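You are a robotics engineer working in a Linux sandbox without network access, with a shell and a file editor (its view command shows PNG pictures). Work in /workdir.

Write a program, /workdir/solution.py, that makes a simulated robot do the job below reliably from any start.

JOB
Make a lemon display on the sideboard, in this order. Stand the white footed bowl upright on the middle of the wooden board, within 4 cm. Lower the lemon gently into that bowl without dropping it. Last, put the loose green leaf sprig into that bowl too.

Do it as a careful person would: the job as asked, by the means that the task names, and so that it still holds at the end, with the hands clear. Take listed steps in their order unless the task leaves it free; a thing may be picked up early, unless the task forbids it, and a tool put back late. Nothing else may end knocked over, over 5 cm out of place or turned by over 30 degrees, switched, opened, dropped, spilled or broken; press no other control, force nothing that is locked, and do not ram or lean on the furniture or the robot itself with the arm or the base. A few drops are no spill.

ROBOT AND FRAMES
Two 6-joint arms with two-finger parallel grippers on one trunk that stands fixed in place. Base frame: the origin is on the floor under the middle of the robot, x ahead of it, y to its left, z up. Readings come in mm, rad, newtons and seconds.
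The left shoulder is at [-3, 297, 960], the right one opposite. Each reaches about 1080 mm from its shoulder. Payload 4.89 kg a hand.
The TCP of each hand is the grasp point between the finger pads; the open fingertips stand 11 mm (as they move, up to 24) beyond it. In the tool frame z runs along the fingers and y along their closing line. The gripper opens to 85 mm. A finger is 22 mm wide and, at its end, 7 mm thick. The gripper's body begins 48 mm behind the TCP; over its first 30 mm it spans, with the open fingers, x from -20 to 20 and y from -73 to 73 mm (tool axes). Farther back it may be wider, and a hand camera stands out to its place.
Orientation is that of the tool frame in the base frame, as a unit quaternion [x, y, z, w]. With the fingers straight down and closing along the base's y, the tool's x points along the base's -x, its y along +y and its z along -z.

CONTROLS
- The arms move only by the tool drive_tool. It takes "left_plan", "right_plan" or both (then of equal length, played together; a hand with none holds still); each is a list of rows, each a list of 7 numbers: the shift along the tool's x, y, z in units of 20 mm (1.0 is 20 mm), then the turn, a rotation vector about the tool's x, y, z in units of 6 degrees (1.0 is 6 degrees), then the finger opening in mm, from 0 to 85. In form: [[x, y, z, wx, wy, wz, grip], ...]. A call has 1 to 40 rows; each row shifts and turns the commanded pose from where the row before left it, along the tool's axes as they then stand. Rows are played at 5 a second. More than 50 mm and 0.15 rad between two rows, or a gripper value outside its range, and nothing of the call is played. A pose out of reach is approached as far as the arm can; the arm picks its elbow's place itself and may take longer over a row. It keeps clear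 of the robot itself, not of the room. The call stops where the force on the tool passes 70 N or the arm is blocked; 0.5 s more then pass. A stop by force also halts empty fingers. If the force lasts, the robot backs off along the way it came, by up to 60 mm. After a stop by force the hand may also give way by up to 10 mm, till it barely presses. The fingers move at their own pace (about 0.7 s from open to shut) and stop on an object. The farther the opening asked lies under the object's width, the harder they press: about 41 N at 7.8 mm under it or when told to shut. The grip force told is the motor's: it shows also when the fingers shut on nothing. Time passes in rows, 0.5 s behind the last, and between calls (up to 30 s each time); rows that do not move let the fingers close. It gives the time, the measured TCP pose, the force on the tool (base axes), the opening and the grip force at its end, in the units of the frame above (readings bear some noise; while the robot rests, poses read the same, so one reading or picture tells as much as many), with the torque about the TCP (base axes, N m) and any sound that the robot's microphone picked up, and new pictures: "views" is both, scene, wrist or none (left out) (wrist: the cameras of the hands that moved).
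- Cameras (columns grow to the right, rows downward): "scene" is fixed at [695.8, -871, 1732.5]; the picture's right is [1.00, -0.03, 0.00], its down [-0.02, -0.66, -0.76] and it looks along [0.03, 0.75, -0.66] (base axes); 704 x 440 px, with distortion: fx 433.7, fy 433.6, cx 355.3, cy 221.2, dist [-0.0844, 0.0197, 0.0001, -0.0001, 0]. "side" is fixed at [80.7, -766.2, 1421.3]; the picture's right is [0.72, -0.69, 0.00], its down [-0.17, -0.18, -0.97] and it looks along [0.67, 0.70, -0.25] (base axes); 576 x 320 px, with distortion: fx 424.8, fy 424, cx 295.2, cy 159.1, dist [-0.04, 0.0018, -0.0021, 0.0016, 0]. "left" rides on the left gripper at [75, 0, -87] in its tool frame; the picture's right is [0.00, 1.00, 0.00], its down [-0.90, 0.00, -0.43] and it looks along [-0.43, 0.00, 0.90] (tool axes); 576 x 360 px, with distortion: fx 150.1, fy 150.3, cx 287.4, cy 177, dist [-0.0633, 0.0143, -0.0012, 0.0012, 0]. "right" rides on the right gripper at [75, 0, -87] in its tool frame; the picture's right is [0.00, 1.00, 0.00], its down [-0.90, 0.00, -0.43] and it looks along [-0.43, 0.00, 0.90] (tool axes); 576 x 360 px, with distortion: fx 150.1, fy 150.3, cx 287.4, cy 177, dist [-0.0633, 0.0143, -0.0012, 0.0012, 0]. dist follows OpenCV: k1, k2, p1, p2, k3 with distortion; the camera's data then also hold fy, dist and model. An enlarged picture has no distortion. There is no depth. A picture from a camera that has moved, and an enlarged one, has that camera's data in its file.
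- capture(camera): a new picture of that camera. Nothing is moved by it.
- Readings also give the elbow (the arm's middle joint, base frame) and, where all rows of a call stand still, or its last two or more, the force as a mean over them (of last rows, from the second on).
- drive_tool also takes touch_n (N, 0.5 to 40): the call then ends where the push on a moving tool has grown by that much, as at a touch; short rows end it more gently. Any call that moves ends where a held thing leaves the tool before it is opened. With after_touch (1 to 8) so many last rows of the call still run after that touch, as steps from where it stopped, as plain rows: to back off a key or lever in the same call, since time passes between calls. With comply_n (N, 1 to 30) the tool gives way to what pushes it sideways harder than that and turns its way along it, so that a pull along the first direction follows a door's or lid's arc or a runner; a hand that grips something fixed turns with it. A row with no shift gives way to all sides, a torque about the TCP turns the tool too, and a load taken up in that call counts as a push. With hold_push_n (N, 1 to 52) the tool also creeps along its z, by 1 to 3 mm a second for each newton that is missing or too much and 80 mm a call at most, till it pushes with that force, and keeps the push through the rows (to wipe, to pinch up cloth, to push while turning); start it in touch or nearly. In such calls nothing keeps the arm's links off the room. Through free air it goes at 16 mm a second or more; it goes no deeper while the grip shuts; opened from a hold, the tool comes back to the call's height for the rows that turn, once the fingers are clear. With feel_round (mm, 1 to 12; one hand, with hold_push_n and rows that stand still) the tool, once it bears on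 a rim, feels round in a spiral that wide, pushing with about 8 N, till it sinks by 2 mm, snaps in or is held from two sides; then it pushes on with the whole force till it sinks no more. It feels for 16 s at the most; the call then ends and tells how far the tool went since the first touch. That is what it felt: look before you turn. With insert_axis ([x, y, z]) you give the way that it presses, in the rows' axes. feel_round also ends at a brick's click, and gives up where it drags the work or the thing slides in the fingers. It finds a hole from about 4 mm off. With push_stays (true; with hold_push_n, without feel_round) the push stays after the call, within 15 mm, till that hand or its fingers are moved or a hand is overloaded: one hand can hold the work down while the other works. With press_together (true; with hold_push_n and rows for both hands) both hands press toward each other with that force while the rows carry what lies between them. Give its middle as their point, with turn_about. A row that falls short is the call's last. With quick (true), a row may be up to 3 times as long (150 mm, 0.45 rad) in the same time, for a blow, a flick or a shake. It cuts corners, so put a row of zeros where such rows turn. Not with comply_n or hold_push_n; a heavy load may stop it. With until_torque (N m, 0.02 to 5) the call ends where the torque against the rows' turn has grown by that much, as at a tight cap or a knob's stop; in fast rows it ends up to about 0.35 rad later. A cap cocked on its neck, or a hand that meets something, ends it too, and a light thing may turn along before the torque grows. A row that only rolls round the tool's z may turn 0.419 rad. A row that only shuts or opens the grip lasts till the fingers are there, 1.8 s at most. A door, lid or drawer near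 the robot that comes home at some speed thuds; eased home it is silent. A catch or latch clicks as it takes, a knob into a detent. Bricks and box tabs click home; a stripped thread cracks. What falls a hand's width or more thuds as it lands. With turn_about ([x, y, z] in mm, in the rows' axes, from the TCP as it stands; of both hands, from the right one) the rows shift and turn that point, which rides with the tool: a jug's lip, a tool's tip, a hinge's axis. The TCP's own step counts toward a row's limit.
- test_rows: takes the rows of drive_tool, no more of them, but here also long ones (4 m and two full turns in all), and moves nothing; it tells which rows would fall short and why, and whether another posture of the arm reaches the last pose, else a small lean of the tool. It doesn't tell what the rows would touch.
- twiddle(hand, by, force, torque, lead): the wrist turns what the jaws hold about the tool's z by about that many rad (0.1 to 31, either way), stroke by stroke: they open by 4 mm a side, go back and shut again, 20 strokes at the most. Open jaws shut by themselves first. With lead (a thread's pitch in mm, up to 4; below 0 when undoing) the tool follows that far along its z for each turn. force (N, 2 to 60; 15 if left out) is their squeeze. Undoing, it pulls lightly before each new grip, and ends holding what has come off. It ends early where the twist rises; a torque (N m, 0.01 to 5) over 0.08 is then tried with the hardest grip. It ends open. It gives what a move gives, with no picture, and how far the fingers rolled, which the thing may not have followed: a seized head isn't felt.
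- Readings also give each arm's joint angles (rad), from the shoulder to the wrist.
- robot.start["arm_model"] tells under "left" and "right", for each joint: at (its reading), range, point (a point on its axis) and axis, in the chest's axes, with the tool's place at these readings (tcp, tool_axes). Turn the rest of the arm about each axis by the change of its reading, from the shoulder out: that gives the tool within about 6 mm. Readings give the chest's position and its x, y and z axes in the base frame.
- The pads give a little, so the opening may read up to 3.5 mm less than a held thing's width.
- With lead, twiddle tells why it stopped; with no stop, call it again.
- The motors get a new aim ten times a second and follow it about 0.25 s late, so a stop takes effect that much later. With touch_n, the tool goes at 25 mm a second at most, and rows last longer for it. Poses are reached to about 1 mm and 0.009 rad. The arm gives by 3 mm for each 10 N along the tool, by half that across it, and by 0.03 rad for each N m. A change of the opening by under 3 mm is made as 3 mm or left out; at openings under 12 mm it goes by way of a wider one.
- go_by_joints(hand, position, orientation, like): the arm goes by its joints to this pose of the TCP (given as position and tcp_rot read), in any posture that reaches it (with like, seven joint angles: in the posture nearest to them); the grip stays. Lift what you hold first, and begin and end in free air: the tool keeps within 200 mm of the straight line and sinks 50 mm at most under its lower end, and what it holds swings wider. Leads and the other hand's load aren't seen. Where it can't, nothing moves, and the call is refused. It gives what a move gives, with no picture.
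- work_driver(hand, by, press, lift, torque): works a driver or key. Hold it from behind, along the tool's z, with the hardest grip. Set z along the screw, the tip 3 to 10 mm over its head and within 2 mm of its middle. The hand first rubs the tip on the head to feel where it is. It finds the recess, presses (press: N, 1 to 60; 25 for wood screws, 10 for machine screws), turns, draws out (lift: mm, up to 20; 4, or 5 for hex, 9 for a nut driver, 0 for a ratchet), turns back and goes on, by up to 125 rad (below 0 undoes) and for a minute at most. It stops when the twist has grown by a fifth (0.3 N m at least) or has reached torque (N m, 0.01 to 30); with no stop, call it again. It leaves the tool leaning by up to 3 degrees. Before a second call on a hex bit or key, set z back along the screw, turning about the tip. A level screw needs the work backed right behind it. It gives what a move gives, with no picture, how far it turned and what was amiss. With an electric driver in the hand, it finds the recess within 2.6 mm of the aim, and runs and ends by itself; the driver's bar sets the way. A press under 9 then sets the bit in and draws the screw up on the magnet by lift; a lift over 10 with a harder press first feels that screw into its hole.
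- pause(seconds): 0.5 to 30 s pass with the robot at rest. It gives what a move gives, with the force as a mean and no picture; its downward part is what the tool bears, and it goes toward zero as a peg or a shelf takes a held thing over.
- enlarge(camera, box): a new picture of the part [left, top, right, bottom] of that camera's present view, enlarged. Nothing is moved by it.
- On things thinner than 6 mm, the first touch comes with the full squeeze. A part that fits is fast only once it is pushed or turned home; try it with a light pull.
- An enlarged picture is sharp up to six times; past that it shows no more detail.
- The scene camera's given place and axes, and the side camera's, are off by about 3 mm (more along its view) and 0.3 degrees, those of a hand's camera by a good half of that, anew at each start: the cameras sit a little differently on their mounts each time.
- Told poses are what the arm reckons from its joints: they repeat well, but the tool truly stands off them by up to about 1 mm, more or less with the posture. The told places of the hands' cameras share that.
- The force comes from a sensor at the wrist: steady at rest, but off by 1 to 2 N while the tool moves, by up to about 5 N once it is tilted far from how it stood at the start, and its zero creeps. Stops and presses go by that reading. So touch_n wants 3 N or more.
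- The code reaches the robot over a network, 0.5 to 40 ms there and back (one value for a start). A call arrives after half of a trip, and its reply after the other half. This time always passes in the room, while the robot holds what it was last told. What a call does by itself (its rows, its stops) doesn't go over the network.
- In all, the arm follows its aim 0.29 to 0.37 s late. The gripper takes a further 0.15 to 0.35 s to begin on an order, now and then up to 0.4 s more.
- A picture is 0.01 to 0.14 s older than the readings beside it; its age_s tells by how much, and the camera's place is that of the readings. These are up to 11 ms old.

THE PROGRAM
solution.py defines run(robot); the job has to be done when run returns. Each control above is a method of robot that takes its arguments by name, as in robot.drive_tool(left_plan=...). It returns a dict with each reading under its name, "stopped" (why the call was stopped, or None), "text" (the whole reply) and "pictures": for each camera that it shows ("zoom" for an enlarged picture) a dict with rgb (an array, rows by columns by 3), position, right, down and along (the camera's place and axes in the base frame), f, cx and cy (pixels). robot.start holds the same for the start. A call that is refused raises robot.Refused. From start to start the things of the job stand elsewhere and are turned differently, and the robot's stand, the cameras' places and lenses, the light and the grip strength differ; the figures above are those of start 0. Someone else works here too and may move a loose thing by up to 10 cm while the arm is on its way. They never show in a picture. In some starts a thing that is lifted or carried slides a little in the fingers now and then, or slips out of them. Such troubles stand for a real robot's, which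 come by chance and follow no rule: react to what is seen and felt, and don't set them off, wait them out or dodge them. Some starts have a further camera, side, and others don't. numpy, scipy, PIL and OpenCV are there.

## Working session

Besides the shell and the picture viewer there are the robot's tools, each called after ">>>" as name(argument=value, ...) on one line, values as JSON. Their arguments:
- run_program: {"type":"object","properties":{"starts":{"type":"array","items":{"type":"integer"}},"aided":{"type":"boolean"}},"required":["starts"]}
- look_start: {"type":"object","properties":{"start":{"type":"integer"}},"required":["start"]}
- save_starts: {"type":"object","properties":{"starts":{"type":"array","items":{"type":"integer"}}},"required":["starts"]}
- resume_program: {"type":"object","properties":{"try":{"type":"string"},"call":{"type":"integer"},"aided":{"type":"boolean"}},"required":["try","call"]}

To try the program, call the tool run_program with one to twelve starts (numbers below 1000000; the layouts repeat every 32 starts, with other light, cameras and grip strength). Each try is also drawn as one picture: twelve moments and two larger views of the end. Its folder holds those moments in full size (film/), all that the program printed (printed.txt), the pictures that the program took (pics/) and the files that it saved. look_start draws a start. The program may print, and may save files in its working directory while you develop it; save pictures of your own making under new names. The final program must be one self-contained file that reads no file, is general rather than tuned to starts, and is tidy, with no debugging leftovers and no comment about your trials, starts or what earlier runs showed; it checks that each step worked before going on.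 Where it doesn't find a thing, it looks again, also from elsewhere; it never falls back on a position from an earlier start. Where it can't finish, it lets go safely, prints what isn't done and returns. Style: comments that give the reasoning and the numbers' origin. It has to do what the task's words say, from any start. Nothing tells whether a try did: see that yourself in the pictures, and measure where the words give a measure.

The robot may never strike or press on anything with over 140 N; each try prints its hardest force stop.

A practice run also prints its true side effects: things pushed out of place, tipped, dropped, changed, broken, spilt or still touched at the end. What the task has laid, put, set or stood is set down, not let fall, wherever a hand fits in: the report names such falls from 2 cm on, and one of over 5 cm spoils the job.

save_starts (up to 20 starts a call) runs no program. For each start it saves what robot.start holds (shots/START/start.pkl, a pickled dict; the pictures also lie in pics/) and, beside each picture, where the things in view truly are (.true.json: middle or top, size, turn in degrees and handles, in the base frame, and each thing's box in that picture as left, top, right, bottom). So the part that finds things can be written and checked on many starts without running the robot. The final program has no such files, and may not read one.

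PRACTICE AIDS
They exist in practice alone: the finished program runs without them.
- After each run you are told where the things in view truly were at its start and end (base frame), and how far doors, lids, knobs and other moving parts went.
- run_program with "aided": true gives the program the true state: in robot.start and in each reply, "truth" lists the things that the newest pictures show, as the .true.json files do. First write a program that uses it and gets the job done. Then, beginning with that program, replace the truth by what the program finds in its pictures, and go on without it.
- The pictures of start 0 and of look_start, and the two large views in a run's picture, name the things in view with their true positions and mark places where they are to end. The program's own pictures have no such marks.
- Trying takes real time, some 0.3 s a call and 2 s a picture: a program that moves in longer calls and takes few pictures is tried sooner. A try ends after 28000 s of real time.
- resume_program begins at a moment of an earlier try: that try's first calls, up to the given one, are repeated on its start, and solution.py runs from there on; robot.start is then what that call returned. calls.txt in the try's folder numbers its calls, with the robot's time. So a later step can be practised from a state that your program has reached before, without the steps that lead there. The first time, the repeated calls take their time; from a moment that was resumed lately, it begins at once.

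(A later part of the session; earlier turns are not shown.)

```bash
cd /workdir && cat parts/p2_vision.py
```

```text
# ------------------------------------------------------------------------------------ seeing

class View:
    """A picture with its camera's data, sorted into the colours that tell the things apart."""

    def __init__(self, picture, cast=None):
        self.eye = np.asarray(picture["position"], float)
        self.axes = np.array([picture["right"], picture["down"], picture["along"]], float)
        self.focal = np.array([picture["f"], picture.get("fy", picture["f"])])
        self.middle = np.array([picture["cx"], picture["cy"]])
        self.dist = picture.get("dist", np.zeros(5))
        rgb = cv2.GaussianBlur(picture["rgb"].astype(np.float32) + 1, (0, 0), 0.6)
        self.free = np.ones(rgb.shape[:2], np.float32)

        # Top and walls are grey and fill much of a wide picture: they give the camera's colour
        # cast and its exposure. An enlarged picture takes the cast of its wide one.
        self.cast = np.ones(3, np.float32) if cast is None else cast
        for spread in (0.35, 0.2):
            even = rgb / self.cast
            high, low = even.max(axis=2), even.min(axis=2)
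            grey = rgb[(high > 70) & (rgb.max(axis=2) < 250) & (high - low < spread * high)]
            if cast is None and len(grey):
                self.cast = np.median(grey / grey.mean(axis=1, keepdims=True), axis=0)
        level = np.percentile(grey.mean(axis=1), 60) if len(grey) else 200
        hsv = cv2.cvtColor(rgb / self.cast / np.float32(level), cv2.COLOR_RGB2HSV)
        hue, saturation, value = cv2.split(hsv)

        # Hues in degrees, each range a little wider than the thing's own in sun and shade.
        yellow = (hue > 39) & (hue < 62) & (saturation > 0.55) & (value > 0.35)
        dark = (value < 0.45) & (saturation < 0.3) | (value < 0.15)
        gap = np.ones([2 * int(self.focal[0] / 60) + 1] * 2, np.uint8)  # the toaster's slot frames
        colours = {
            "wood": (hue > 21) & (hue < 43) & (saturation > 0.24) & (value > 0.5) & ~yellow,
            "yellow": yellow,
            "green": (hue >= 58) & (hue < 150) & (saturation > 0.2) & (value > 0.12) & ~yellow,
            "red": (np.abs(hue - 180) > 166) & (saturation > 0.55) & (value > 0.35),
            "dark": cv2.morphologyEx(dark.astype(np.uint8), cv2.MORPH_CLOSE, gap),
            "pale": (value > 0.6) & (saturation < 0.22),
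        }
        self.layers = {name: cv2.GaussianBlur(mask.astype(np.float32), (0, 0), 0.7) * 2 - 1
                       for name, mask in colours.items()}
        self.layers["light"] = np.log(rgb.mean(axis=2))

    def pixels(self, points):
        """Where points fall in the picture (OpenCV's lens model); far outside if unseen."""
        x, y, depth = np.moveaxis((points - self.eye) @ self.axes.T, -1, 0)
        ahead = np.hypot(x, y) < 2.3 * depth    # the lens model holds out to the corners only
        depth = np.where(ahead, depth, 1e9)
        x, y = x / depth, y / depth
        k1, k2, p1, p2, k3 = self.dist
        r2 = x * x + y * y
        gain = 1 + r2 * (k1 + r2 * (k2 + r2 * k3))
        bent = vec(x * gain + 2 * p1 * x * y + p2 * (r2 + 2 * x * x),
                   y * gain + 2 * p2 * x * y + p1 * (r2 + 2 * y * y))
        return np.where(ahead[..., None], self.middle + self.focal * bent, -1e4)

    def read(self, layer, points):
        """A layer's values at points of the room, and 1 where they are in sight, else 0."""
        where = self.pixels(points).reshape(-1, 2)
        # remap wants its places laid out as a picture.
        laid_out = np.resize(where.astype(np.float32), (len(where) // 256 + 1, 256, 2))
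        return [cv2.remap(image, laid_out, None, cv2.INTER_LINEAR).ravel()[:len(where)].reshape(
            points.shape[:-1]) for image in (self.layers[layer], self.free)]

    def weight(self, points):
        """Pixels per mm at these points: sharper views count for more."""
        return self.focal[0] / norm(points - self.eye)

    def covered(self, corners):
        """The pixels that a convex body with these corners covers."""
        where = self.pixels(corners)
        where = np.round(16 * where[where[:, 0] > -1e4]).astype(np.int32)
        mask = np.zeros(self.free.shape, np.uint8)
        if len(where):
            cv2.fillConvexPoly(mask, cv2.convexHull(where), 1, shift=4)
        return mask.view(bool)

    def blank(self, corners):
        """Leaves out what such a body hides."""
        self.free[self.covered(corners)] = 0


def vote(views, layer, points):
    """For each point: 1 where the views show the colour, -1 where not, 0 where none sees it."""
    total, weights = 0.0, 1e-3
    for view in views:
        values, seen = view.read(layer, points)
        weight = seen * view.weight(points) ** 2
        total, weights = total + weight * values, weights + weight
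    return total / weights


def best_fit(score, guesses, step, keep=3):
    """The best guesses, polished by a pattern search down to a sixteenth of the steps."""
    if not len(guesses):
        return None, -1.0
    marks = np.concatenate([score(part) for part in np.array_split(guesses,
                                                                   1 + len(guesses) // 1000)])
    moves = np.array(list(itertools.product(*[(0, -s, s) if s else (0,) for s in step])))
    best, best_mark = None, -np.inf
    for guess in guesses[np.argsort(-marks)[:keep]]:
        scale = 1.0
        for _ in range(40):
            marks = score(guess + scale * moves)
            choice = np.argmax(marks)
            guess = guess + scale * moves[choice]
            scale /= 1 if choice else 2
            if scale < 1 / 16:
                break
        if marks[choice] > best_mark:
            best, best_mark = guess, marks[choice]
    return best, best_mark


def stencil(outlines, band, count):
    """Points just inside and just outside a flat shape, denser toward its edge."""
    random = np.random.default_rng(0)
    reach = max(np.abs(outline).max() for outline in outlines) + band
    points = random.uniform(-reach, reach, (40000, 2))
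    distance = np.min([outline_distance(points, outline) for outline in outlines], axis=0)
    points = vec(*points.T, 0)
    sides = []
    for side in (-1, 1):
        chance = ((side * distance > 0) & (side * distance < band)) / (np.abs(distance) + band / 4)
        sides.append(random.choice(points, count, replace=False, p=chance / chance.sum()))
    return np.array(sides)


BOARD_STENCIL = stencil([rectangle(BOARD + 8)], 40, 200)
SPRIG_STENCIL = stencil(SPRIG_OUTLINES, 14, 160)
JAR_STENCIL = stencil([circle(JAR_RADIUS + 3, 24)[:, :2]], 40, 50)
TIMER_STENCIL = stencil([circle(TIMER_RADIUS - 3, 24)[:, :2]], 25, 50)


def spots(area, spacing, z):
    """A grid of points at one height over an area given as (x from, x to, y from, y to)."""
    return grid(np.arange(*area[:2], spacing), np.arange(*area[2:], spacing), [z])


def around(place, reach):
    return place[0] - reach, place[0] + reach, place[1] - reach, place[1] + reach


def overlap(area, other):
    return tuple(pick(a, b) for pick, a, b in zip((max, min, max, min), area, other))


def find_flat(colour, shape, area, z, spacing, yaws):
    """Fits a level shape to colour(points), from all spots of the area that might have it."""
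    def score(fits):
        votes = colour(fits[:, None, None, :3] + turned(shape, fits[:, 3, None, None]))
        return (votes[:, 0].mean(axis=1) - votes[:, 1].mean(axis=1)) / 2

    seeds = spots(area, spacing, z)
    seeds = seeds[colour(seeds[:, None] + circle(0.5 * np.abs(shape[0]).max(), 8)).max(axis=1) > 0]
    guesses = np.array([(*seed, yaw) for seed in seeds for yaw in yaws])
    turn = (yaws[1] - yaws[0]) / 2 if len(yaws) > 1 else 0
    fit, mark = best_fit(score, guesses, (spacing / 2, spacing / 2, 0, turn))
    return None if fit is None else Thing(fit[:3], rotation_matrices(fit[3] * UP), mark)


def surest(things, least):
    """The thing that fits best, if it fits well enough."""
    things = [thing for thing in things if thing is not None and thing.mark >= least]
    return max(things, key=lambda thing: thing.mark, default=None)


def find_front(views):
    """x of the sideboard's front edge, where the pale slab ends over the darker floor."""
    xs = np.arange(450.0, 760.0, 2.0)
    lines = grid(xs, np.arange(-450.0, 550.0, 10.0), [TOP_Z - TOP_THICKNESS])
    pale = vote(views, "pale", lines.reshape(len(xs), -1, 3)).mean(axis=1)
    step = np.convolve(pale, np.repeat([1, -1], 8), "valid") / 16
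    return xs[np.argmax(step) + 8] if step.max() > 0.25 else None


def find_toaster(views, area):
    """It stands where the pictures are dark from the top up; its outline then places it exactly."""
    seeds = spots(area, 15, TOP_Z)
    seeds = seeds[vote(views, "dark", seeds[:, None] + np.outer((10, 95, 180), UP)).min(axis=1) > 0]
    if len(seeds) * 15 ** 2 < 0.3 * TOASTER[0] * TOASTER[1]:
        return None
    directions = heading((np.arange(16) + 0.5) * np.pi / 8)
    corners = np.sign(directions) * (TOASTER / 2 - TOASTER_CORNER)
    body = np.concatenate([
        corners + (TOASTER_CORNER - inset * TOASTER_SHOULDER) * directions + height * UP
        for inset, height in ((0, 3), (0, TOASTER[2] - TOASTER_SHOULDER),
                              (0.3, TOASTER[2] - 0.3 * TOASTER_SHOULDER), (1, TOASTER[2]))])
    # A lemon in front of it counts neither for nor against.
    votes = [(view.layers["dark"] + (view.layers["yellow"] + 1) / 2) * view.free for view in views]

    def score(fits):
        bodies = fits[:, None, :3] + turned(body, fits[:, 3:])
        return np.array([sum(image[view.covered(points)].sum() for view, image in zip(views, votes))
                         for points in bodies])

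    guesses = vec(*np.median(seeds, axis=0), np.arange(0, 180, 20) * DEG)
    fit, _ = best_fit(score, guesses, (12, 12, 0, 0.12), keep=1)
    return Thing(fit[:3], rotation_matrices(fit[3] * UP))


def find_lid(views, layer, shape, height, area):
    """The jar and the timer are known by their round coloured tops."""
    lid = find_flat(lambda points: vote(views, layer, points), shape, area, TOP_Z + height - 6, 12,
                    [0])
    return surest([lid], 0.35)


def find_board(views, area):
    """Fitted at half its thickness, where the side faces widen its outline evenly."""
    return surest([find_flat(lambda points: vote(views, "wood", points), BOARD_STENCIL, area,
                             TOP_Z + BOARD[2] / 2, 30, np.arange(0, 180, 15) * DEG)], 0.45)


def find_sprig(views, area, support_z):
    """The sprig lying flat, either side up."""
    fits = []
    for side in (1, -1):
        flip = np.array([1, side, side])
        fit = find_flat(lambda points: vote(views, "green", points), SPRIG_STENCIL * flip, area,
                        support_z + SPRIG_HALF_HEIGHT, 12, np.arange(0, 360, 15) * DEG)
        fits.append(fit and Thing(fit.place, fit.axes * flip, fit.mark))
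    return surest(fits, 0.45)


def find_held_sprig(views, sprig, tool, grip):
    """The sprig as it sits in the fingers: it may turn about the grip and slide along the pads."""
    shape = tool.own(sprig.base(SPRIG_STENCIL)) - grip

    def score(fits):
        points = placed(shape.reshape(-1, 3), grip + fits[:, :3], rotation_matrices(fits[:, 3:]))
        votes = vote(views, "green", tool.base(points)).reshape(len(fits), 2, -1)
        return (votes[:, 0].mean(axis=1) - votes[:, 1].mean(axis=1)) / 2 - 0.1 * norm(fits[:, 3:])

    guesses = grid((-8, 0, 8), [0], (0, 6), [0], np.arange(-60, 61, 10) * DEG, (-0.2, 0, 0.2))
    fit, mark = best_fit(score, guesses, (3, 0, 3, 0.06, 0.08, 0.06))
    swing, held = rotation_matrices(fit[3:]), tool.holds(sprig)
    held = Thing(grip + fit[:3] + swing @ (held.place - grip), swing @ held.axes, mark)
    return surest([held], 0.3)


def find_lemon(views, area, z, z_step=0.0):
    """Fits the ellipsoid's outline in every view; the thing's x axis is the lemon's long one."""
    directions = circle(1.0, 24)
    offsets = np.array([-7.0, -3.0, -1.0, 1.0, 3.0, 7.0])[:, None, None]

    def score(fits):
        centre, axis = fits[:, None, :3], heading(fits[:, None, 3], fits[:, None, 4])
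        total, weights = 0.0, 1e-3
        for view in views:
            sight = unit(centre - view.eye)
            across = unit(np.cross(sight, view.axes[1]))
            normal = directions[:, :1] * across + directions[:, 1:2] * np.cross(sight, across)
            # The ellipsoid's point that lies farthest along each of these normals.
            along = np.sum(normal * axis, axis=-1, keepdims=True)
            extra = LEMON_HALF_LENGTH ** 2 - LEMON_RADIUS ** 2
            edge = (LEMON_RADIUS ** 2 * normal + extra * along * axis) / np.sqrt(
                LEMON_RADIUS ** 2 + extra * along ** 2)
            values, seen = view.read("yellow", (centre + edge)[:, None] + offsets * normal[:, None])
            seen = seen.min(axis=1, keepdims=True)
            weight = view.weight(centre[:, 0])
            total = total - weight * np.mean(values * seen * np.sign(offsets[..., 0]), axis=(1, 2))
            weights = weights + weight * np.where(seen.any(axis=(1, 2)),
                                                  np.maximum(seen.mean(axis=(1, 2)), 0.5), 0)
        return total / weights

    seeds = spots(area, 8, z)
    seeds = seeds[vote(views, "yellow", seeds[:, None] + circle(10, 4)).mean(axis=1) > 0]
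    guesses = np.array([(*seed, yaw, pitch) for seed in seeds
                        for yaw in np.arange(4) * 45 * DEG for pitch in (-0.3, 0.3)])
    fit, mark = best_fit(score, guesses, (4, 4, z_step, 0.4, 0.3))
    if fit is None:
        return None
    axes = Rotation.from_euler("ZY", [fit[3], -fit[4]]).as_matrix()
    return surest([Thing(fit[:3], axes, mark)], 0.35)


RIM_MARK = 0.35


def tilted(tilts):
    """Axes whose z leans toward the given level vectors by their lengths."""
    return rotation_matrices(vec(-tilts[..., 1], tilts[..., 0], 0))


def fit_rim(views, guesses, step, keep=3):
    """The white bowl hardly differs from the top in colour, but its rim is a thin bright ring.

    A guess is the rim's middle and its tilt toward x and y. A point of the ring counts in full
    where it is 7 % brighter than its surroundings, so that no strong edge outvotes the rest.
    """
    ring = circle(1.0, 60)

    def score(fits):
        axes = np.swapaxes(tilted(fits[:, 3:]), 1, 2)
        points, tangent = fits[:, None, :3] + RIM_RADIUS * ring @ axes, np.cross(UP, ring) @ axes
        total, weights = 0.0, 1e-3
        for view in views:
            # Its surroundings lie just off the 6 mm rim to either side, two pixels at least.
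            off = np.maximum(5.5, 2 / view.weight(points))[..., None]
            off = off * unit(np.cross(tangent, points - view.eye))
            light, seen = view.read("light", np.stack([points, points - off, points + off]))
            seen = seen.min(axis=0)
            ridge = np.clip((light[0] - light[1:]) / 0.07, -1, 1).mean(axis=0)
            weight = view.weight(fits[:, :3])
            total = total + weight * np.mean(seen * ridge, axis=1)
            weights = weights + weight * np.maximum(seen.mean(axis=1), 0.6 * seen.any(axis=1))
        return total / weights

    fit, mark = best_fit(score, guesses, step, keep)
    if fit is None:
        return None
    axes = tilted(fit[3:])
    return Thing(fit[:3] - RIM_HEIGHT * axes[:, 2], axes, mark)


def find_bowl(views, area, support_z):
    """The bowl standing upright at this height."""
    seeds = spots(area, 6, support_z + RIM_HEIGHT)
    seeds = seeds[vote(views, "pale", seeds[:, None] + circle(90, 8)).mean(axis=1) > -0.3]
    return surest([fit_rim(views, np.pad(seeds, ((0, 0), (0, 2))), (3, 3, 0, 0, 0))], RIM_MARK)


def find_held_bowl(views, bowl, grip):
    """The bowl as it hangs from the fingers: it swings about the grip, and slides a little."""
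    random = np.random.default_rng(0)
    spread = random.uniform(0, 1, (6000, 1))
    swings = rotation_matrices(spread * random.normal(0, 8 * DEG, (6000, 3)))
    middles = grip + swings @ (bowl.base(RIM_HEIGHT * UP) - grip)
    middles += spread * random.normal(0, (4, 4, 6), middles.shape)
    guesses = np.c_[middles, (swings @ bowl.axes[:, 2])[:, :2]]
    return surest([fit_rim(views, guesses, (3, 3, 3, 0.025, 0.025), keep=8)], RIM_MARK)


def green_in_bowl(views, bowl):
    """Whether a third of the sprig's 4000 mm2 shows within the bowl's rim."""
    points = spots(around(bowl.place, RIM_RADIUS), 3, bowl.place[2] + RIM_HEIGHT)
    points = points[norm((points - bowl.place)[:, :2]) < RIM_RADIUS]
    return 9 * np.sum(vote(views, "green", points[:, None]) > 0) > 600
```

```bash
cd /workdir && cat parts/p3_model.py parts/p4_plan.py
```

```text
# ------------------------------------------------------------------------------------ the arm
#
# A pose is six numbers: the TCP, the level vector toward which the fingers lean (its length is
# the angle from straight down) and the yaw. At yaw 0 the fingers close along y and the camera
# is on the robot's side. Poses are blended linearly, so the hand never tips over on the way.

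FULL_OPENING = 85.0
SHOULDER = np.array([60.0, 420.0, 960.0])       # left one; this and the links from arm_model
UPPER_ARM, FOREARM = 425.0, 392.0
WRIST_SIDESTEP, WRIST_LINK, WRIST_TO_TCP = 133.3, 99.7, 242.0
REACH = 800.0                                   # shoulder to wrist; 817 with the elbow straight
ROLL_RANGE = 2.85                               # the last joint stops at 3.05


def side_of(hand):
    return 1.0 if hand == "left" else -1.0


def tool_axes(poses):
    return tilted(-poses[..., 3:5]) @ rotation_matrices(poses[..., 5:6] * UP) * [-1, 1, -1]


def pose_of(positions, axes):
    fingers = axes[..., 2]
    lean = unit(fingers[..., :2]) * np.arccos(np.clip(-fingers[..., 2:], -1, 1))
    closing = (tilted(lean) @ axes)[..., 1]
    return np.concatenate([positions, lean, wrap(bearing(closing) - np.pi / 2)[..., None]], axis=-1)


def fingertip(opening):
    """How far the tips stand beyond the TCP: 11 mm open, 24 shut, as they swing on 57 mm links."""
    return np.sqrt(57 ** 2 - (opening / 2 - 4.5) ** 2) - 32.5


def finger_balls(opening, side):
    """One finger as balls (x, y, z, radius) in the tool frame: tip, pad, knuckle and links."""
    tip, half = fingertip(opening), opening / 2
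    balls = [(x, half + out, tip - back, radius) for x, out, back, radius in (
        (-7, 3.5, 4, 4.5), (7, 3.5, 4, 4.5), (-5, 7, 14, 7.5), (5, 7, 14, 7.5), (-5, 7, 28, 7.5),
        (5, 7, 28, 7.5), (0, 16, 47, 17))]
    balls += [(0, 34 + half / 2, tip / 2 - 64, 20), (0, 40 + half / 4, -84, 23)]
    return np.array(balls) * [1, side, 1, 1]


# Palm, camera with its bracket, the box opposite it, the gripper's body and the last wrist joint.
BODY_BALLS = np.array([(0, -16, -68, 23), (0, 16, -68, 23), (81, 0, -99, 25), (52, 0, -118, 20),
                       (-38, 0, -98, 25), (0, 0, -120, 41), (0, 0, -160, 42), (0, 0, -200, 44),
                       (0, 0, -242, 46), (0, 0, -280, 48)], float)


def hand_balls(*openings):
    return np.concatenate([BODY_BALLS] + [finger_balls(opening, side) for opening in openings
                                          for side in (1, -1)])


def ball_corners(balls):
    """Points whose hull encloses these balls."""
    directions = unit(grid(*[(-1, 0, 1)] * 3))
    return (balls[:, None, :3] + 1.15 * balls[:, None, 3:] * directions).reshape(-1, 3)


def wrist_angles(hand, poses):
    """The wrist's middle, the azimuth of the arm's plane, the wrist's link and the last joint.

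    Upper arm and forearm move in an upright plane that passes outside the wrist by its sidestep.
    """
    side, axes = side_of(hand), tool_axes(poses)
    wrist = poses[..., :3] - WRIST_TO_TCP * axes[..., 2]
    out = (wrist - SHOULDER * [1, side, 1])[..., :2]
    azimuth = bearing(out) + side * np.arcsin(np.minimum(WRIST_SIDESTEP / norm(out), 1))
    link = unit(np.cross(axes[..., 2], heading(azimuth + np.pi / 2)))
    roll = np.arctan2(np.sum(axes[..., 1] * -link, -1), np.sum(axes[..., 0] * -link, -1))
    return wrist, azimuth, link, roll


def unwound(hand, poses):
    """The same poses with each yaw in the full turn that the last joint's range allows."""
    _, azimuth, _, roll = wrist_angles(hand, poses)
    yaw = azimuth + roll + wrap(poses[..., 5] - azimuth - roll)
    return np.concatenate([poses[..., :5], yaw[..., None]], axis=-1)


def arm_joints(hand, poses):
    """Points along wrist and forearm for these poses, and whether the arm reaches them."""
    wrist, azimuth, link, roll = wrist_angles(hand, poses)
    shoulder, across = SHOULDER * [1, side_of(hand), 1], heading(azimuth + np.pi / 2)
    knee = wrist - WRIST_LINK * link
    end = knee + side_of(hand) * WRIST_SIDESTEP * across
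    span, along = norm(end - shoulder)[..., None], unit(end - shoulder)
    foot = np.minimum((UPPER_ARM ** 2 - FOREARM ** 2 + span ** 2) / (2 * span), UPPER_ARM)
    elbow = shoulder + foot * along + np.sqrt(UPPER_ARM ** 2 - foot ** 2) * np.cross(along, across)
    joints = [(wrist + knee) / 2, knee - 25 * link]
    joints += [knee + share * (end - knee) for share in (0, 0.45, 0.9, 1.25)]
    joints += [end + share * (elbow - end) for share in (0.17, 0.34, 0.5)]
    return np.stack(joints, axis=-2), (np.abs(roll) < ROLL_RANGE) & (span[..., 0] < REACH)


def shifted(poses, shift):
    return poses + np.concatenate([shift, np.zeros_like(shift)], axis=-1)


def travel_length(start, end):
    """Length of a move, a radian counting as 200 mm."""
    return norm((end - start) * [1, 1, 1, 200, 200, 200])


# ----------------------------------------------------------------------------------- the room

ARM_RADIUS = 48.0
BOWL_DISTANCES = outline_distance(grid(np.arange(200.0), np.arange(-80.0, 260.0)),
                                  BOWL_SECTION).reshape(200, -1)

# Each thing as balls in its own frame, for when it is carried.
LOAD_BALLS = {
    "bowl": np.concatenate([np.c_[circle(radius - size, 18, height), np.full(18, size)]
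                            for radius, height, size in ((93, 12, 12), (108, 120, 25),
                                                         (122, 168, 14))]),
    "lemon": np.array([(x, 0, 0, radius) for x, radius in ((-21, 19), (0, 30), (21, 19))], float),
    "sprig": np.array([(*(corner + 4 * unit(leaf.mean(axis=0) - corner)), 0, 7)
                       for leaf in SPRIG_OUTLINES for corner in (*leaf, leaf.mean(axis=0))]),
}


def beyond(overshoot):
    """Distance from a box, given how far a point lies past each pair of its faces."""
    return norm(np.maximum(overshoot, 0)) + np.minimum(overshoot.max(axis=-1), 0)


class Room:
    """The sideboard with what stands on it, as last seen."""

    def __init__(self):
        self.front = 450.0      # till the edge is seen: as near as the robot could stand to it
        self.things = {}

    @property
    def area(self):
        return self.front - 40, self.front + TOP_DEPTH, -800, 900

    def support_z(self, place):
        board = self.things.get("board")
        on_board = board is not None and beyond(np.abs(board.own(place)[:2]) - BOARD[:2] / 2) < 0
        return BOARD_Z if on_board else TOP_Z

    def furniture_distance(self, points):
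        """Distance from the wall, the shelf, its brackets (taken as one long one) and the cord."""
        setback, z = points[..., 0] - self.front, points[..., 2]
        (x0, z0), (x1, z1) = BRACKET
        strut = ((x0 - setback) * (z0 - z1) + (z0 - z) * (x1 - x0)) / np.hypot(x1 - x0, z0 - z1)
        return np.min([TOP_DEPTH - setback, beyond(vec(strut, z - z0)),
                       beyond(vec(SHELF_SETBACK - setback, SHELF_Z[0] - z, z - SHELF_Z[1])),
                       beyond(vec(CORD_SETBACK - setback, z - TOP_Z - 10))], axis=0)

    def thing_distance(self, name, points):
        own = self.things[name].own(points)
        radial, height = norm(own[..., :2]), own[..., 2]
        if name == "bowl":
            near = vec(np.minimum(radial, 199), np.clip(height, -80, 259))
            cell = np.round(near + [0, 80]).astype(int)
            rest = norm(vec(radial, height) - near)
            return rest + BOWL_DISTANCES[cell[..., 0], cell[..., 1]]
        if name == "toaster":
            # Its lever stands out by 24 mm and its knobs by 12; both ends are given them.
            plan = beyond(np.abs(own[..., :2]) - TOASTER[:2] / 2 + TOASTER_CORNER) - TOASTER_CORNER
            return np.min([beyond(vec(plan, height - TOASTER[2]) + 15) - 15,
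                           beyond(np.abs(own - 140 * UP) - [22, TOASTER[1] / 2 + 24, 15]),
                           beyond(np.abs(own) - [48, TOASTER[1] / 2 + 12, 56])], axis=0)
        if name == "board":
            return beyond(np.abs(own) - BOARD / 2)
        if name in ("jar", "timer"):
            return beyond(vec(radial - (JAR_RADIUS if name == "jar" else TIMER_RADIUS) - 4,
                              height - 8))
        # Lemon and sprig are to be moved anyway, and brushing them does no harm.
        if name == "lemon":
            return np.min([norm(own - ball[:3]) - ball[3] for ball in LOAD_BALLS[name]], axis=0) + 2
        return beyond(vec(norm(own[..., :2] / [66, 54]) * 58 - 58, height - SPRIG_HALF_HEIGHT)) + 8

    def clearance(self, hand, poses, balls, skip=(), reaching=False):
        """The least gap between arm and room at each pose, minus infinity if out of reach.

        The top's height is known far better than the places of things, so when reaching down
        to it a gap to the top counts fourfold.
        """
        joints, reached = arm_joints(hand, poses)
        points = np.concatenate([placed(balls[:, :3], poses[..., :3], tool_axes(poses)), joints], -2)
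        radii = np.concatenate([balls[:, 3], np.full(joints.shape[-2], ARM_RADIUS)])
        top = beyond(vec(self.front - points[..., 0], points[..., 2] - TOP_Z))
        gaps = [(top - radii) * (4 if reaching else 1), self.furniture_distance(points) - radii]
        gaps += [self.thing_distance(name, points) - radii for name in self.things
                 if name not in skip]
        return np.where(reached, np.min(gaps, axis=(0, -1)), -np.inf)


# ---------------------------------------------------------------------------------- planning

GOOD_GAP = 12.0     # at a grasp or a set-down: thrice what a close look is off by
ROUTE_GAP = 20.0    # on the way, where the arm lags and things were seen from afar
STANDOFF = 90.0     # the open fingertips wait some 25 mm clear of the lemon or the rim
BOWL_LIFT = 48.0    # the board's thickness and a good ROUTE_GAP


@dataclass
class Reach:
    """A pose at a thing, the straight way out from it, and the fingers' opening for that way."""
    hand: str
    pose: np.ndarray
    way_out: np.ndarray
    opening: float
    cost: float

    @property
    def hover(self):
        return shifted(self.pose, self.way_out)


def draws(count, *ranges):
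    """The same random numbers each time, so that like scenes get like plans."""
    random = np.random.default_rng(0)
    return [random.uniform(low, high, count) for low, high in ranges]


def attitudes(hand, place, count, most_lean):
    """Poses at one place with any yaw and any lean up to the given one."""
    lean, toward, yaw = draws(count, (0, most_lean), (-np.pi, np.pi), (-np.pi, np.pi))
    return unwound(hand, vec(*place, lean * np.cos(toward), lean * np.sin(toward), yaw))


def choose(room, hand, poses, ways_out, costs, opening, balls, skip, start):
    """The cheapest pose with a clear way in. Tight gaps and a long way from start cost extra."""
    ways_out = np.broadcast_to(ways_out, poses[:, :3].shape)
    costs = costs + 0.01 * travel_length(start, shifted(poses, ways_out))
    order = np.argsort(costs)
    order = order[np.isfinite(costs[order]) & arm_joints(hand, poses[order])[1]][:6000]
    for shares, keep in ((np.array([0.0]), 250), (np.linspace(0, 1, 7), 1)):
        if not len(order):
            return None
        paths = shifted(poses[order, None], shares[:, None] * ways_out[order, None])
        gaps = room.clearance(hand, paths, balls, skip, reaching=True).min(axis=1)
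        totals = (costs[order] + 0.3 * np.maximum(GOOD_GAP - gaps, 0) ** 2)[gaps > 0]
        order, total = order[gaps > 0][np.argsort(totals)[:keep]], totals.min(initial=np.inf)
    return Reach(hand, poses[order[0]], ways_out[order[0]], opening, total) if len(order) else None


def cheapest(reaches):
    return min(filter(None, reaches), key=lambda reach: reach.cost, default=None)


def turned_poses(poses, yaws, pivot, target):
    """Poses turned about the vertical through pivot and then shifted with it to target."""
    lean = turned(vec(poses[..., 3], poses[..., 4], 0), yaws)[..., :2]
    return np.concatenate([target + turned(poses[..., :3] - pivot, yaws), lean,
                           (poses[..., 5] + yaws)[..., None]], axis=-1)


def bowl_carries(pose, foot, target):
    """Hand poses that bring the bowl's foot to target; it is round, so it may turn on the way."""
    yaws = np.linspace(-45, 45, 19) * DEG
    return turned_poses(pose, yaws, foot, target), 0.05 * np.abs(yaws) / DEG


def plan_bowl_grasp(room, hand, start):
    """The stem is thicker than the fingers open, so they pinch the wall, as deep as the palm lets.

    Hanging from its rim the bowl sags by about 5 degrees, and the hand leans that much further
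    than the wall to carry it level. Tipping the hand along the rim gets it in under the shelf,
    at the price of a shallower hold.
    """
    bowl, board = room.things["bowl"], room.things["board"]
    toward, tip, side = grid(np.arange(-90, 91, 6) * DEG, np.arange(-30, 31, 6) * DEG, (-1, 1)).T
    down_wall = heading(toward, WALL_LEAN - np.pi / 2)
    closing = side[:, None] * heading(toward, WALL_LEAN + 5 * DEG)
    fingers = (np.cos(tip)[:, None] * heading(toward, WALL_LEAN + 5 * DEG - np.pi / 2)
               + np.sin(tip)[:, None] * heading(toward + np.pi / 2))
    depth = 40 * np.cos(tip) - 20 * np.abs(np.sin(tip))
    tcp = bowl.base(RIM_HEIGHT * UP) - RIM_RADIUS * heading(toward) + depth[:, None] * down_wall
    axes = np.stack([np.cross(closing, fingers), closing, fingers], axis=-1)
    poses = unwound(hand, pose_of(tcp, axes))

    # Only holds from which the bowl can be lifted, and set down on the board, are of use.
    balls = hand_balls(44)
    over_board = bowl_carries(poses[:, None], bowl.place, vec(*board.place[:2], TOP_Z + BOWL_LIFT))
    gap = np.minimum(room.clearance(hand, shifted(poses, BOWL_LIFT * UP), balls, ["bowl"]),
                     room.clearance(hand, over_board[0][:, ::3], balls, ["bowl"]).max(axis=1))
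    costs = 0.5 * np.abs(tip) / DEG + np.where(gap > 5, np.maximum(ROUTE_GAP + 5 - gap, 0), np.inf)
    return choose(room, hand, poses, -STANDOFF * down_wall, costs, 44, balls, ["bowl"], start)


def lemon_extent(cosine):
    """From the lemon's middle to a plane that touches it, by the normal's cosine to its axis."""
    body = np.sqrt(LEMON_RADIUS ** 2 + (LEMON_HALF_LENGTH ** 2 - LEMON_RADIUS ** 2) * cosine ** 2)
    return np.maximum(body, (LEMON_HALF_LENGTH + LEMON_NIPPLE) * np.abs(cosine))


def plan_lemon_grasp(room, hand, start):
    """Across its waist if there is room, else aslant, with the fingers less wide open."""
    lemon = room.things["lemon"]
    poses = attitudes(hand, lemon.place, 8000, 55 * DEG)
    axes = tool_axes(poses)
    width = 2 * lemon_extent(axes[..., 1] @ lemon.axes[:, 0])
    costs = 1.5 * (width - 2 * LEMON_RADIUS) + 0.1 * norm(poses[:, 3:5]) / DEG + 30 * np.abs(
        axes[:, 2, 1])
    return cheapest(
        choose(room, hand, poses, -STANDOFF * axes[..., 2],
               np.where(opening - width > 7, costs + np.maximum(22 - opening + width, 0), np.inf),
               opening, hand_balls(opening, 56), ["lemon"], start) for opening in (85, 77, 70))


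def plan_sprig_grasp(room, hand, start):
    """By the edges of one of the two leaves that leave room for a finger on either side.

    It is best taken with the camera over its other leaves, where it stays in sight.
    """
    sprig = room.things["sprig"]
    tip, roll, side = grid(np.arange(-36, 37, 4) * DEG, np.arange(-8, 9, 4) * DEG, (-1, 1)).T
    reaches = []
    # The leaf's middle and direction, its width, and a cost for lying far from the sprig's middle.
    for middle, direction, width, cost in (((36, 4, 0), 5, 34, 0), ((-53, 26, 0), 104, 25, 12)):
        midrib = bearing(sprig.axes @ heading(direction * DEG))
        axes = Rotation.from_euler("ZXY", vec(midrib + (side > 0) * np.pi, roll, tip)).as_matrix()
        axes = axes * [-1, 1, -1]
        # The tips' lowest corner passes 3 mm over what the sprig lies on, under the leaf's edge.
        rise = 3 + 11 * np.abs(axes[:, 2, 0]) + (width / 2 + 7) * np.abs(axes[:, 2, 1])
        tips = sprig.base(np.array(middle)) + (rise - SPRIG_HALF_HEIGHT)[:, None] * UP
        poses = unwound(hand, pose_of(tips - fingertip(width) * axes[..., 2], axes))
        costs = cost + 0.3 * np.abs(tip) / DEG + np.abs(roll) / DEG + 6 * (side > 0)
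        skip = ["sprig"] + ["board"] * int(sprig.place[2] > BOARD_Z)
        reaches.append(choose(room, hand, poses, -STANDOFF * axes[..., 2], costs, width + 18,
                              hand_balls(width + 18, width), skip, start))
    return cheapest(reaches)


def bowl_floor(radial):
    """Height of the bowl's inside over its foot at a distance from its axis."""
    return np.interp(radial, *BOWL_SECTION[:7:-1].T, right=np.inf)


def plan_lowering(room, hand, start, name, held, width):
    """Where and how to set the held lemon or sprig into the bowl, straight down from over the rim.

    For each trial pose the load is lowered till one of its balls meets the bowl or the lemon.
    The sprig should get as low as it can, so that it has nowhere left to fall. The lemon goes
    to one side of the flat floor, lying level, which leaves the other side to the sprig.
    """
    bowl, balls = room.things["bowl"], LOAD_BALLS[name]
    poses = attitudes(hand, bowl.place, 60000, 50 * DEG)
    *_, offset, toward = draws(len(poses), *[(0, 1)] * 3, (0, 42), (-np.pi, np.pi))
    poses[:, :3] += offset[:, None] * heading(toward) - tool_axes(poses) @ held.place
    reached = np.flatnonzero(arm_joints(hand, shifted(poses, (RIM_HEIGHT + 45) * UP))[1])[:12000]
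    poses, offset = poses[reached], offset[reached]
    axes = tool_axes(poses)
    centres = placed(held.base(balls[:, :3]), poses[:, :3], axes)
    radial = norm(centres[..., :2] - bowl.place[:2])
    rest = np.max([bowl_floor(radial + balls[:, 3] * np.sin(slope)) + balls[:, 3] * np.cos(slope)
                   for slope in np.array([0, 35, 70]) * DEG], axis=0) + bowl.place[2]
    if name == "sprig":
        lemon = room.things["lemon"]
        for ball in LOAD_BALLS["lemon"]:
            centre = lemon.base(ball[:3])
            over = (ball[3] + balls[:, 3] + 3) ** 2 - norm(centres[..., :2] - centre[:2]) ** 2
            rest = np.maximum(rest, np.where(over > 0, centre[2] + np.sqrt(np.abs(over)), 0))
    height = np.minimum(np.max(rest - centres[..., 2], axis=1), RIM_HEIGHT)
    poses[:, 2] += height
    if name == "sprig":
        costs = height - FLOOR_HEIGHT
    else:
        costs = 0.3 * (42 - offset) + 25 * np.abs((axes @ held.axes[:, 0])[:, 2])
    costs = np.where(height < RIM_HEIGHT - 15, costs + 0.05 * norm(poses[:, 3:5]) / DEG, np.inf)

    # At the hover the load and the fingertips are a good ROUTE_GAP over the rim.
    lowest = np.minimum(np.min(centres[..., 2] - balls[:, 3], axis=1) + height, poses[:, 2] - 30)
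    rise = bowl.place[2] + RIM_HEIGHT + ROUTE_GAP + 5 - lowest
    opening = min(width + 14, FULL_OPENING)
    return choose(room, hand, poses, rise[:, None] * UP, costs, opening,
                  hand_balls(opening, width), [], start)


def plan_look(room, hand, start, target):
    """A pose from which the camera looks steeply down on target, past the fingers."""
    poses = attitudes(hand, target, 6000, 50 * DEG)
    *_, back, x, y = draws(len(poses), *[(0, 1)] * 3, (170, 260), (0, 70), (-40, 40))
    axes = tool_axes(poses)
    poses[:, :3] -= (axes @ vec(x, y, back)[..., None])[..., 0]
    sight = unit(target - poses[:, :3] - axes @ BODY_BALLS[2, :3])
    costs = np.arccos(-sight[:, 2]) / DEG
    return choose(room, hand, poses, 20 * axes[..., 2], costs, FULL_OPENING,
                  hand_balls(FULL_OPENING), [], start)


def plan_route(room, hand, start, goal, balls, level):
    """The shortest of many routes over two corners that keeps ROUTE_GAP, else the roomiest.

    Near an end that is itself tighter than that, it only has to gain room steadily.
    """
    size, *numbers = draws(800, (0, 1), *[(-250, 80), (-120, 120), (0, 280), (0, 0.5)] * 2)
    corners = []
    for (x, y, z, share), near, far in ((numbers[:4], start, goal), (numbers[4:], goal, start)):
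        detour = size[:, None] * vec(x, y, 0 if level else z)
        corners.append(shifted(near + share[:, None] * (far - near), detour))
    routes = np.stack(np.broadcast_arrays(start, *corners, goal), axis=1)
    routes[0, 1:3] = goal
    routes = routes[np.argsort(travel_length(routes[:, :-1], routes[:, 1:]).sum(axis=1))]

    end_gaps = np.maximum(room.clearance(hand, np.array([start, goal]), balls), -10)
    shares = np.linspace(0, 1, 31)[1:, None]
    best, best_slack = None, 5 - ROUTE_GAP
    for batch in [routes[:1]] + np.array_split(routes[1:], 32):
        poses = batch[:, :-1, None] + shares * np.diff(batch, axis=1)[:, :, None]
        needed = np.minimum(ROUTE_GAP, np.minimum(
            end_gaps[0] + 0.1 * travel_length(start, poses),
            end_gaps[1] + 0.1 * travel_length(goal, poses)) - 3)
        slack = np.minimum(room.clearance(hand, poses, balls) - needed, 0).min(axis=(1, 2))
        if slack.max() > best_slack:
            best, best_slack = batch[np.argmax(slack), 1:], slack.max()
        if best_slack == 0:
            break
    return best
```

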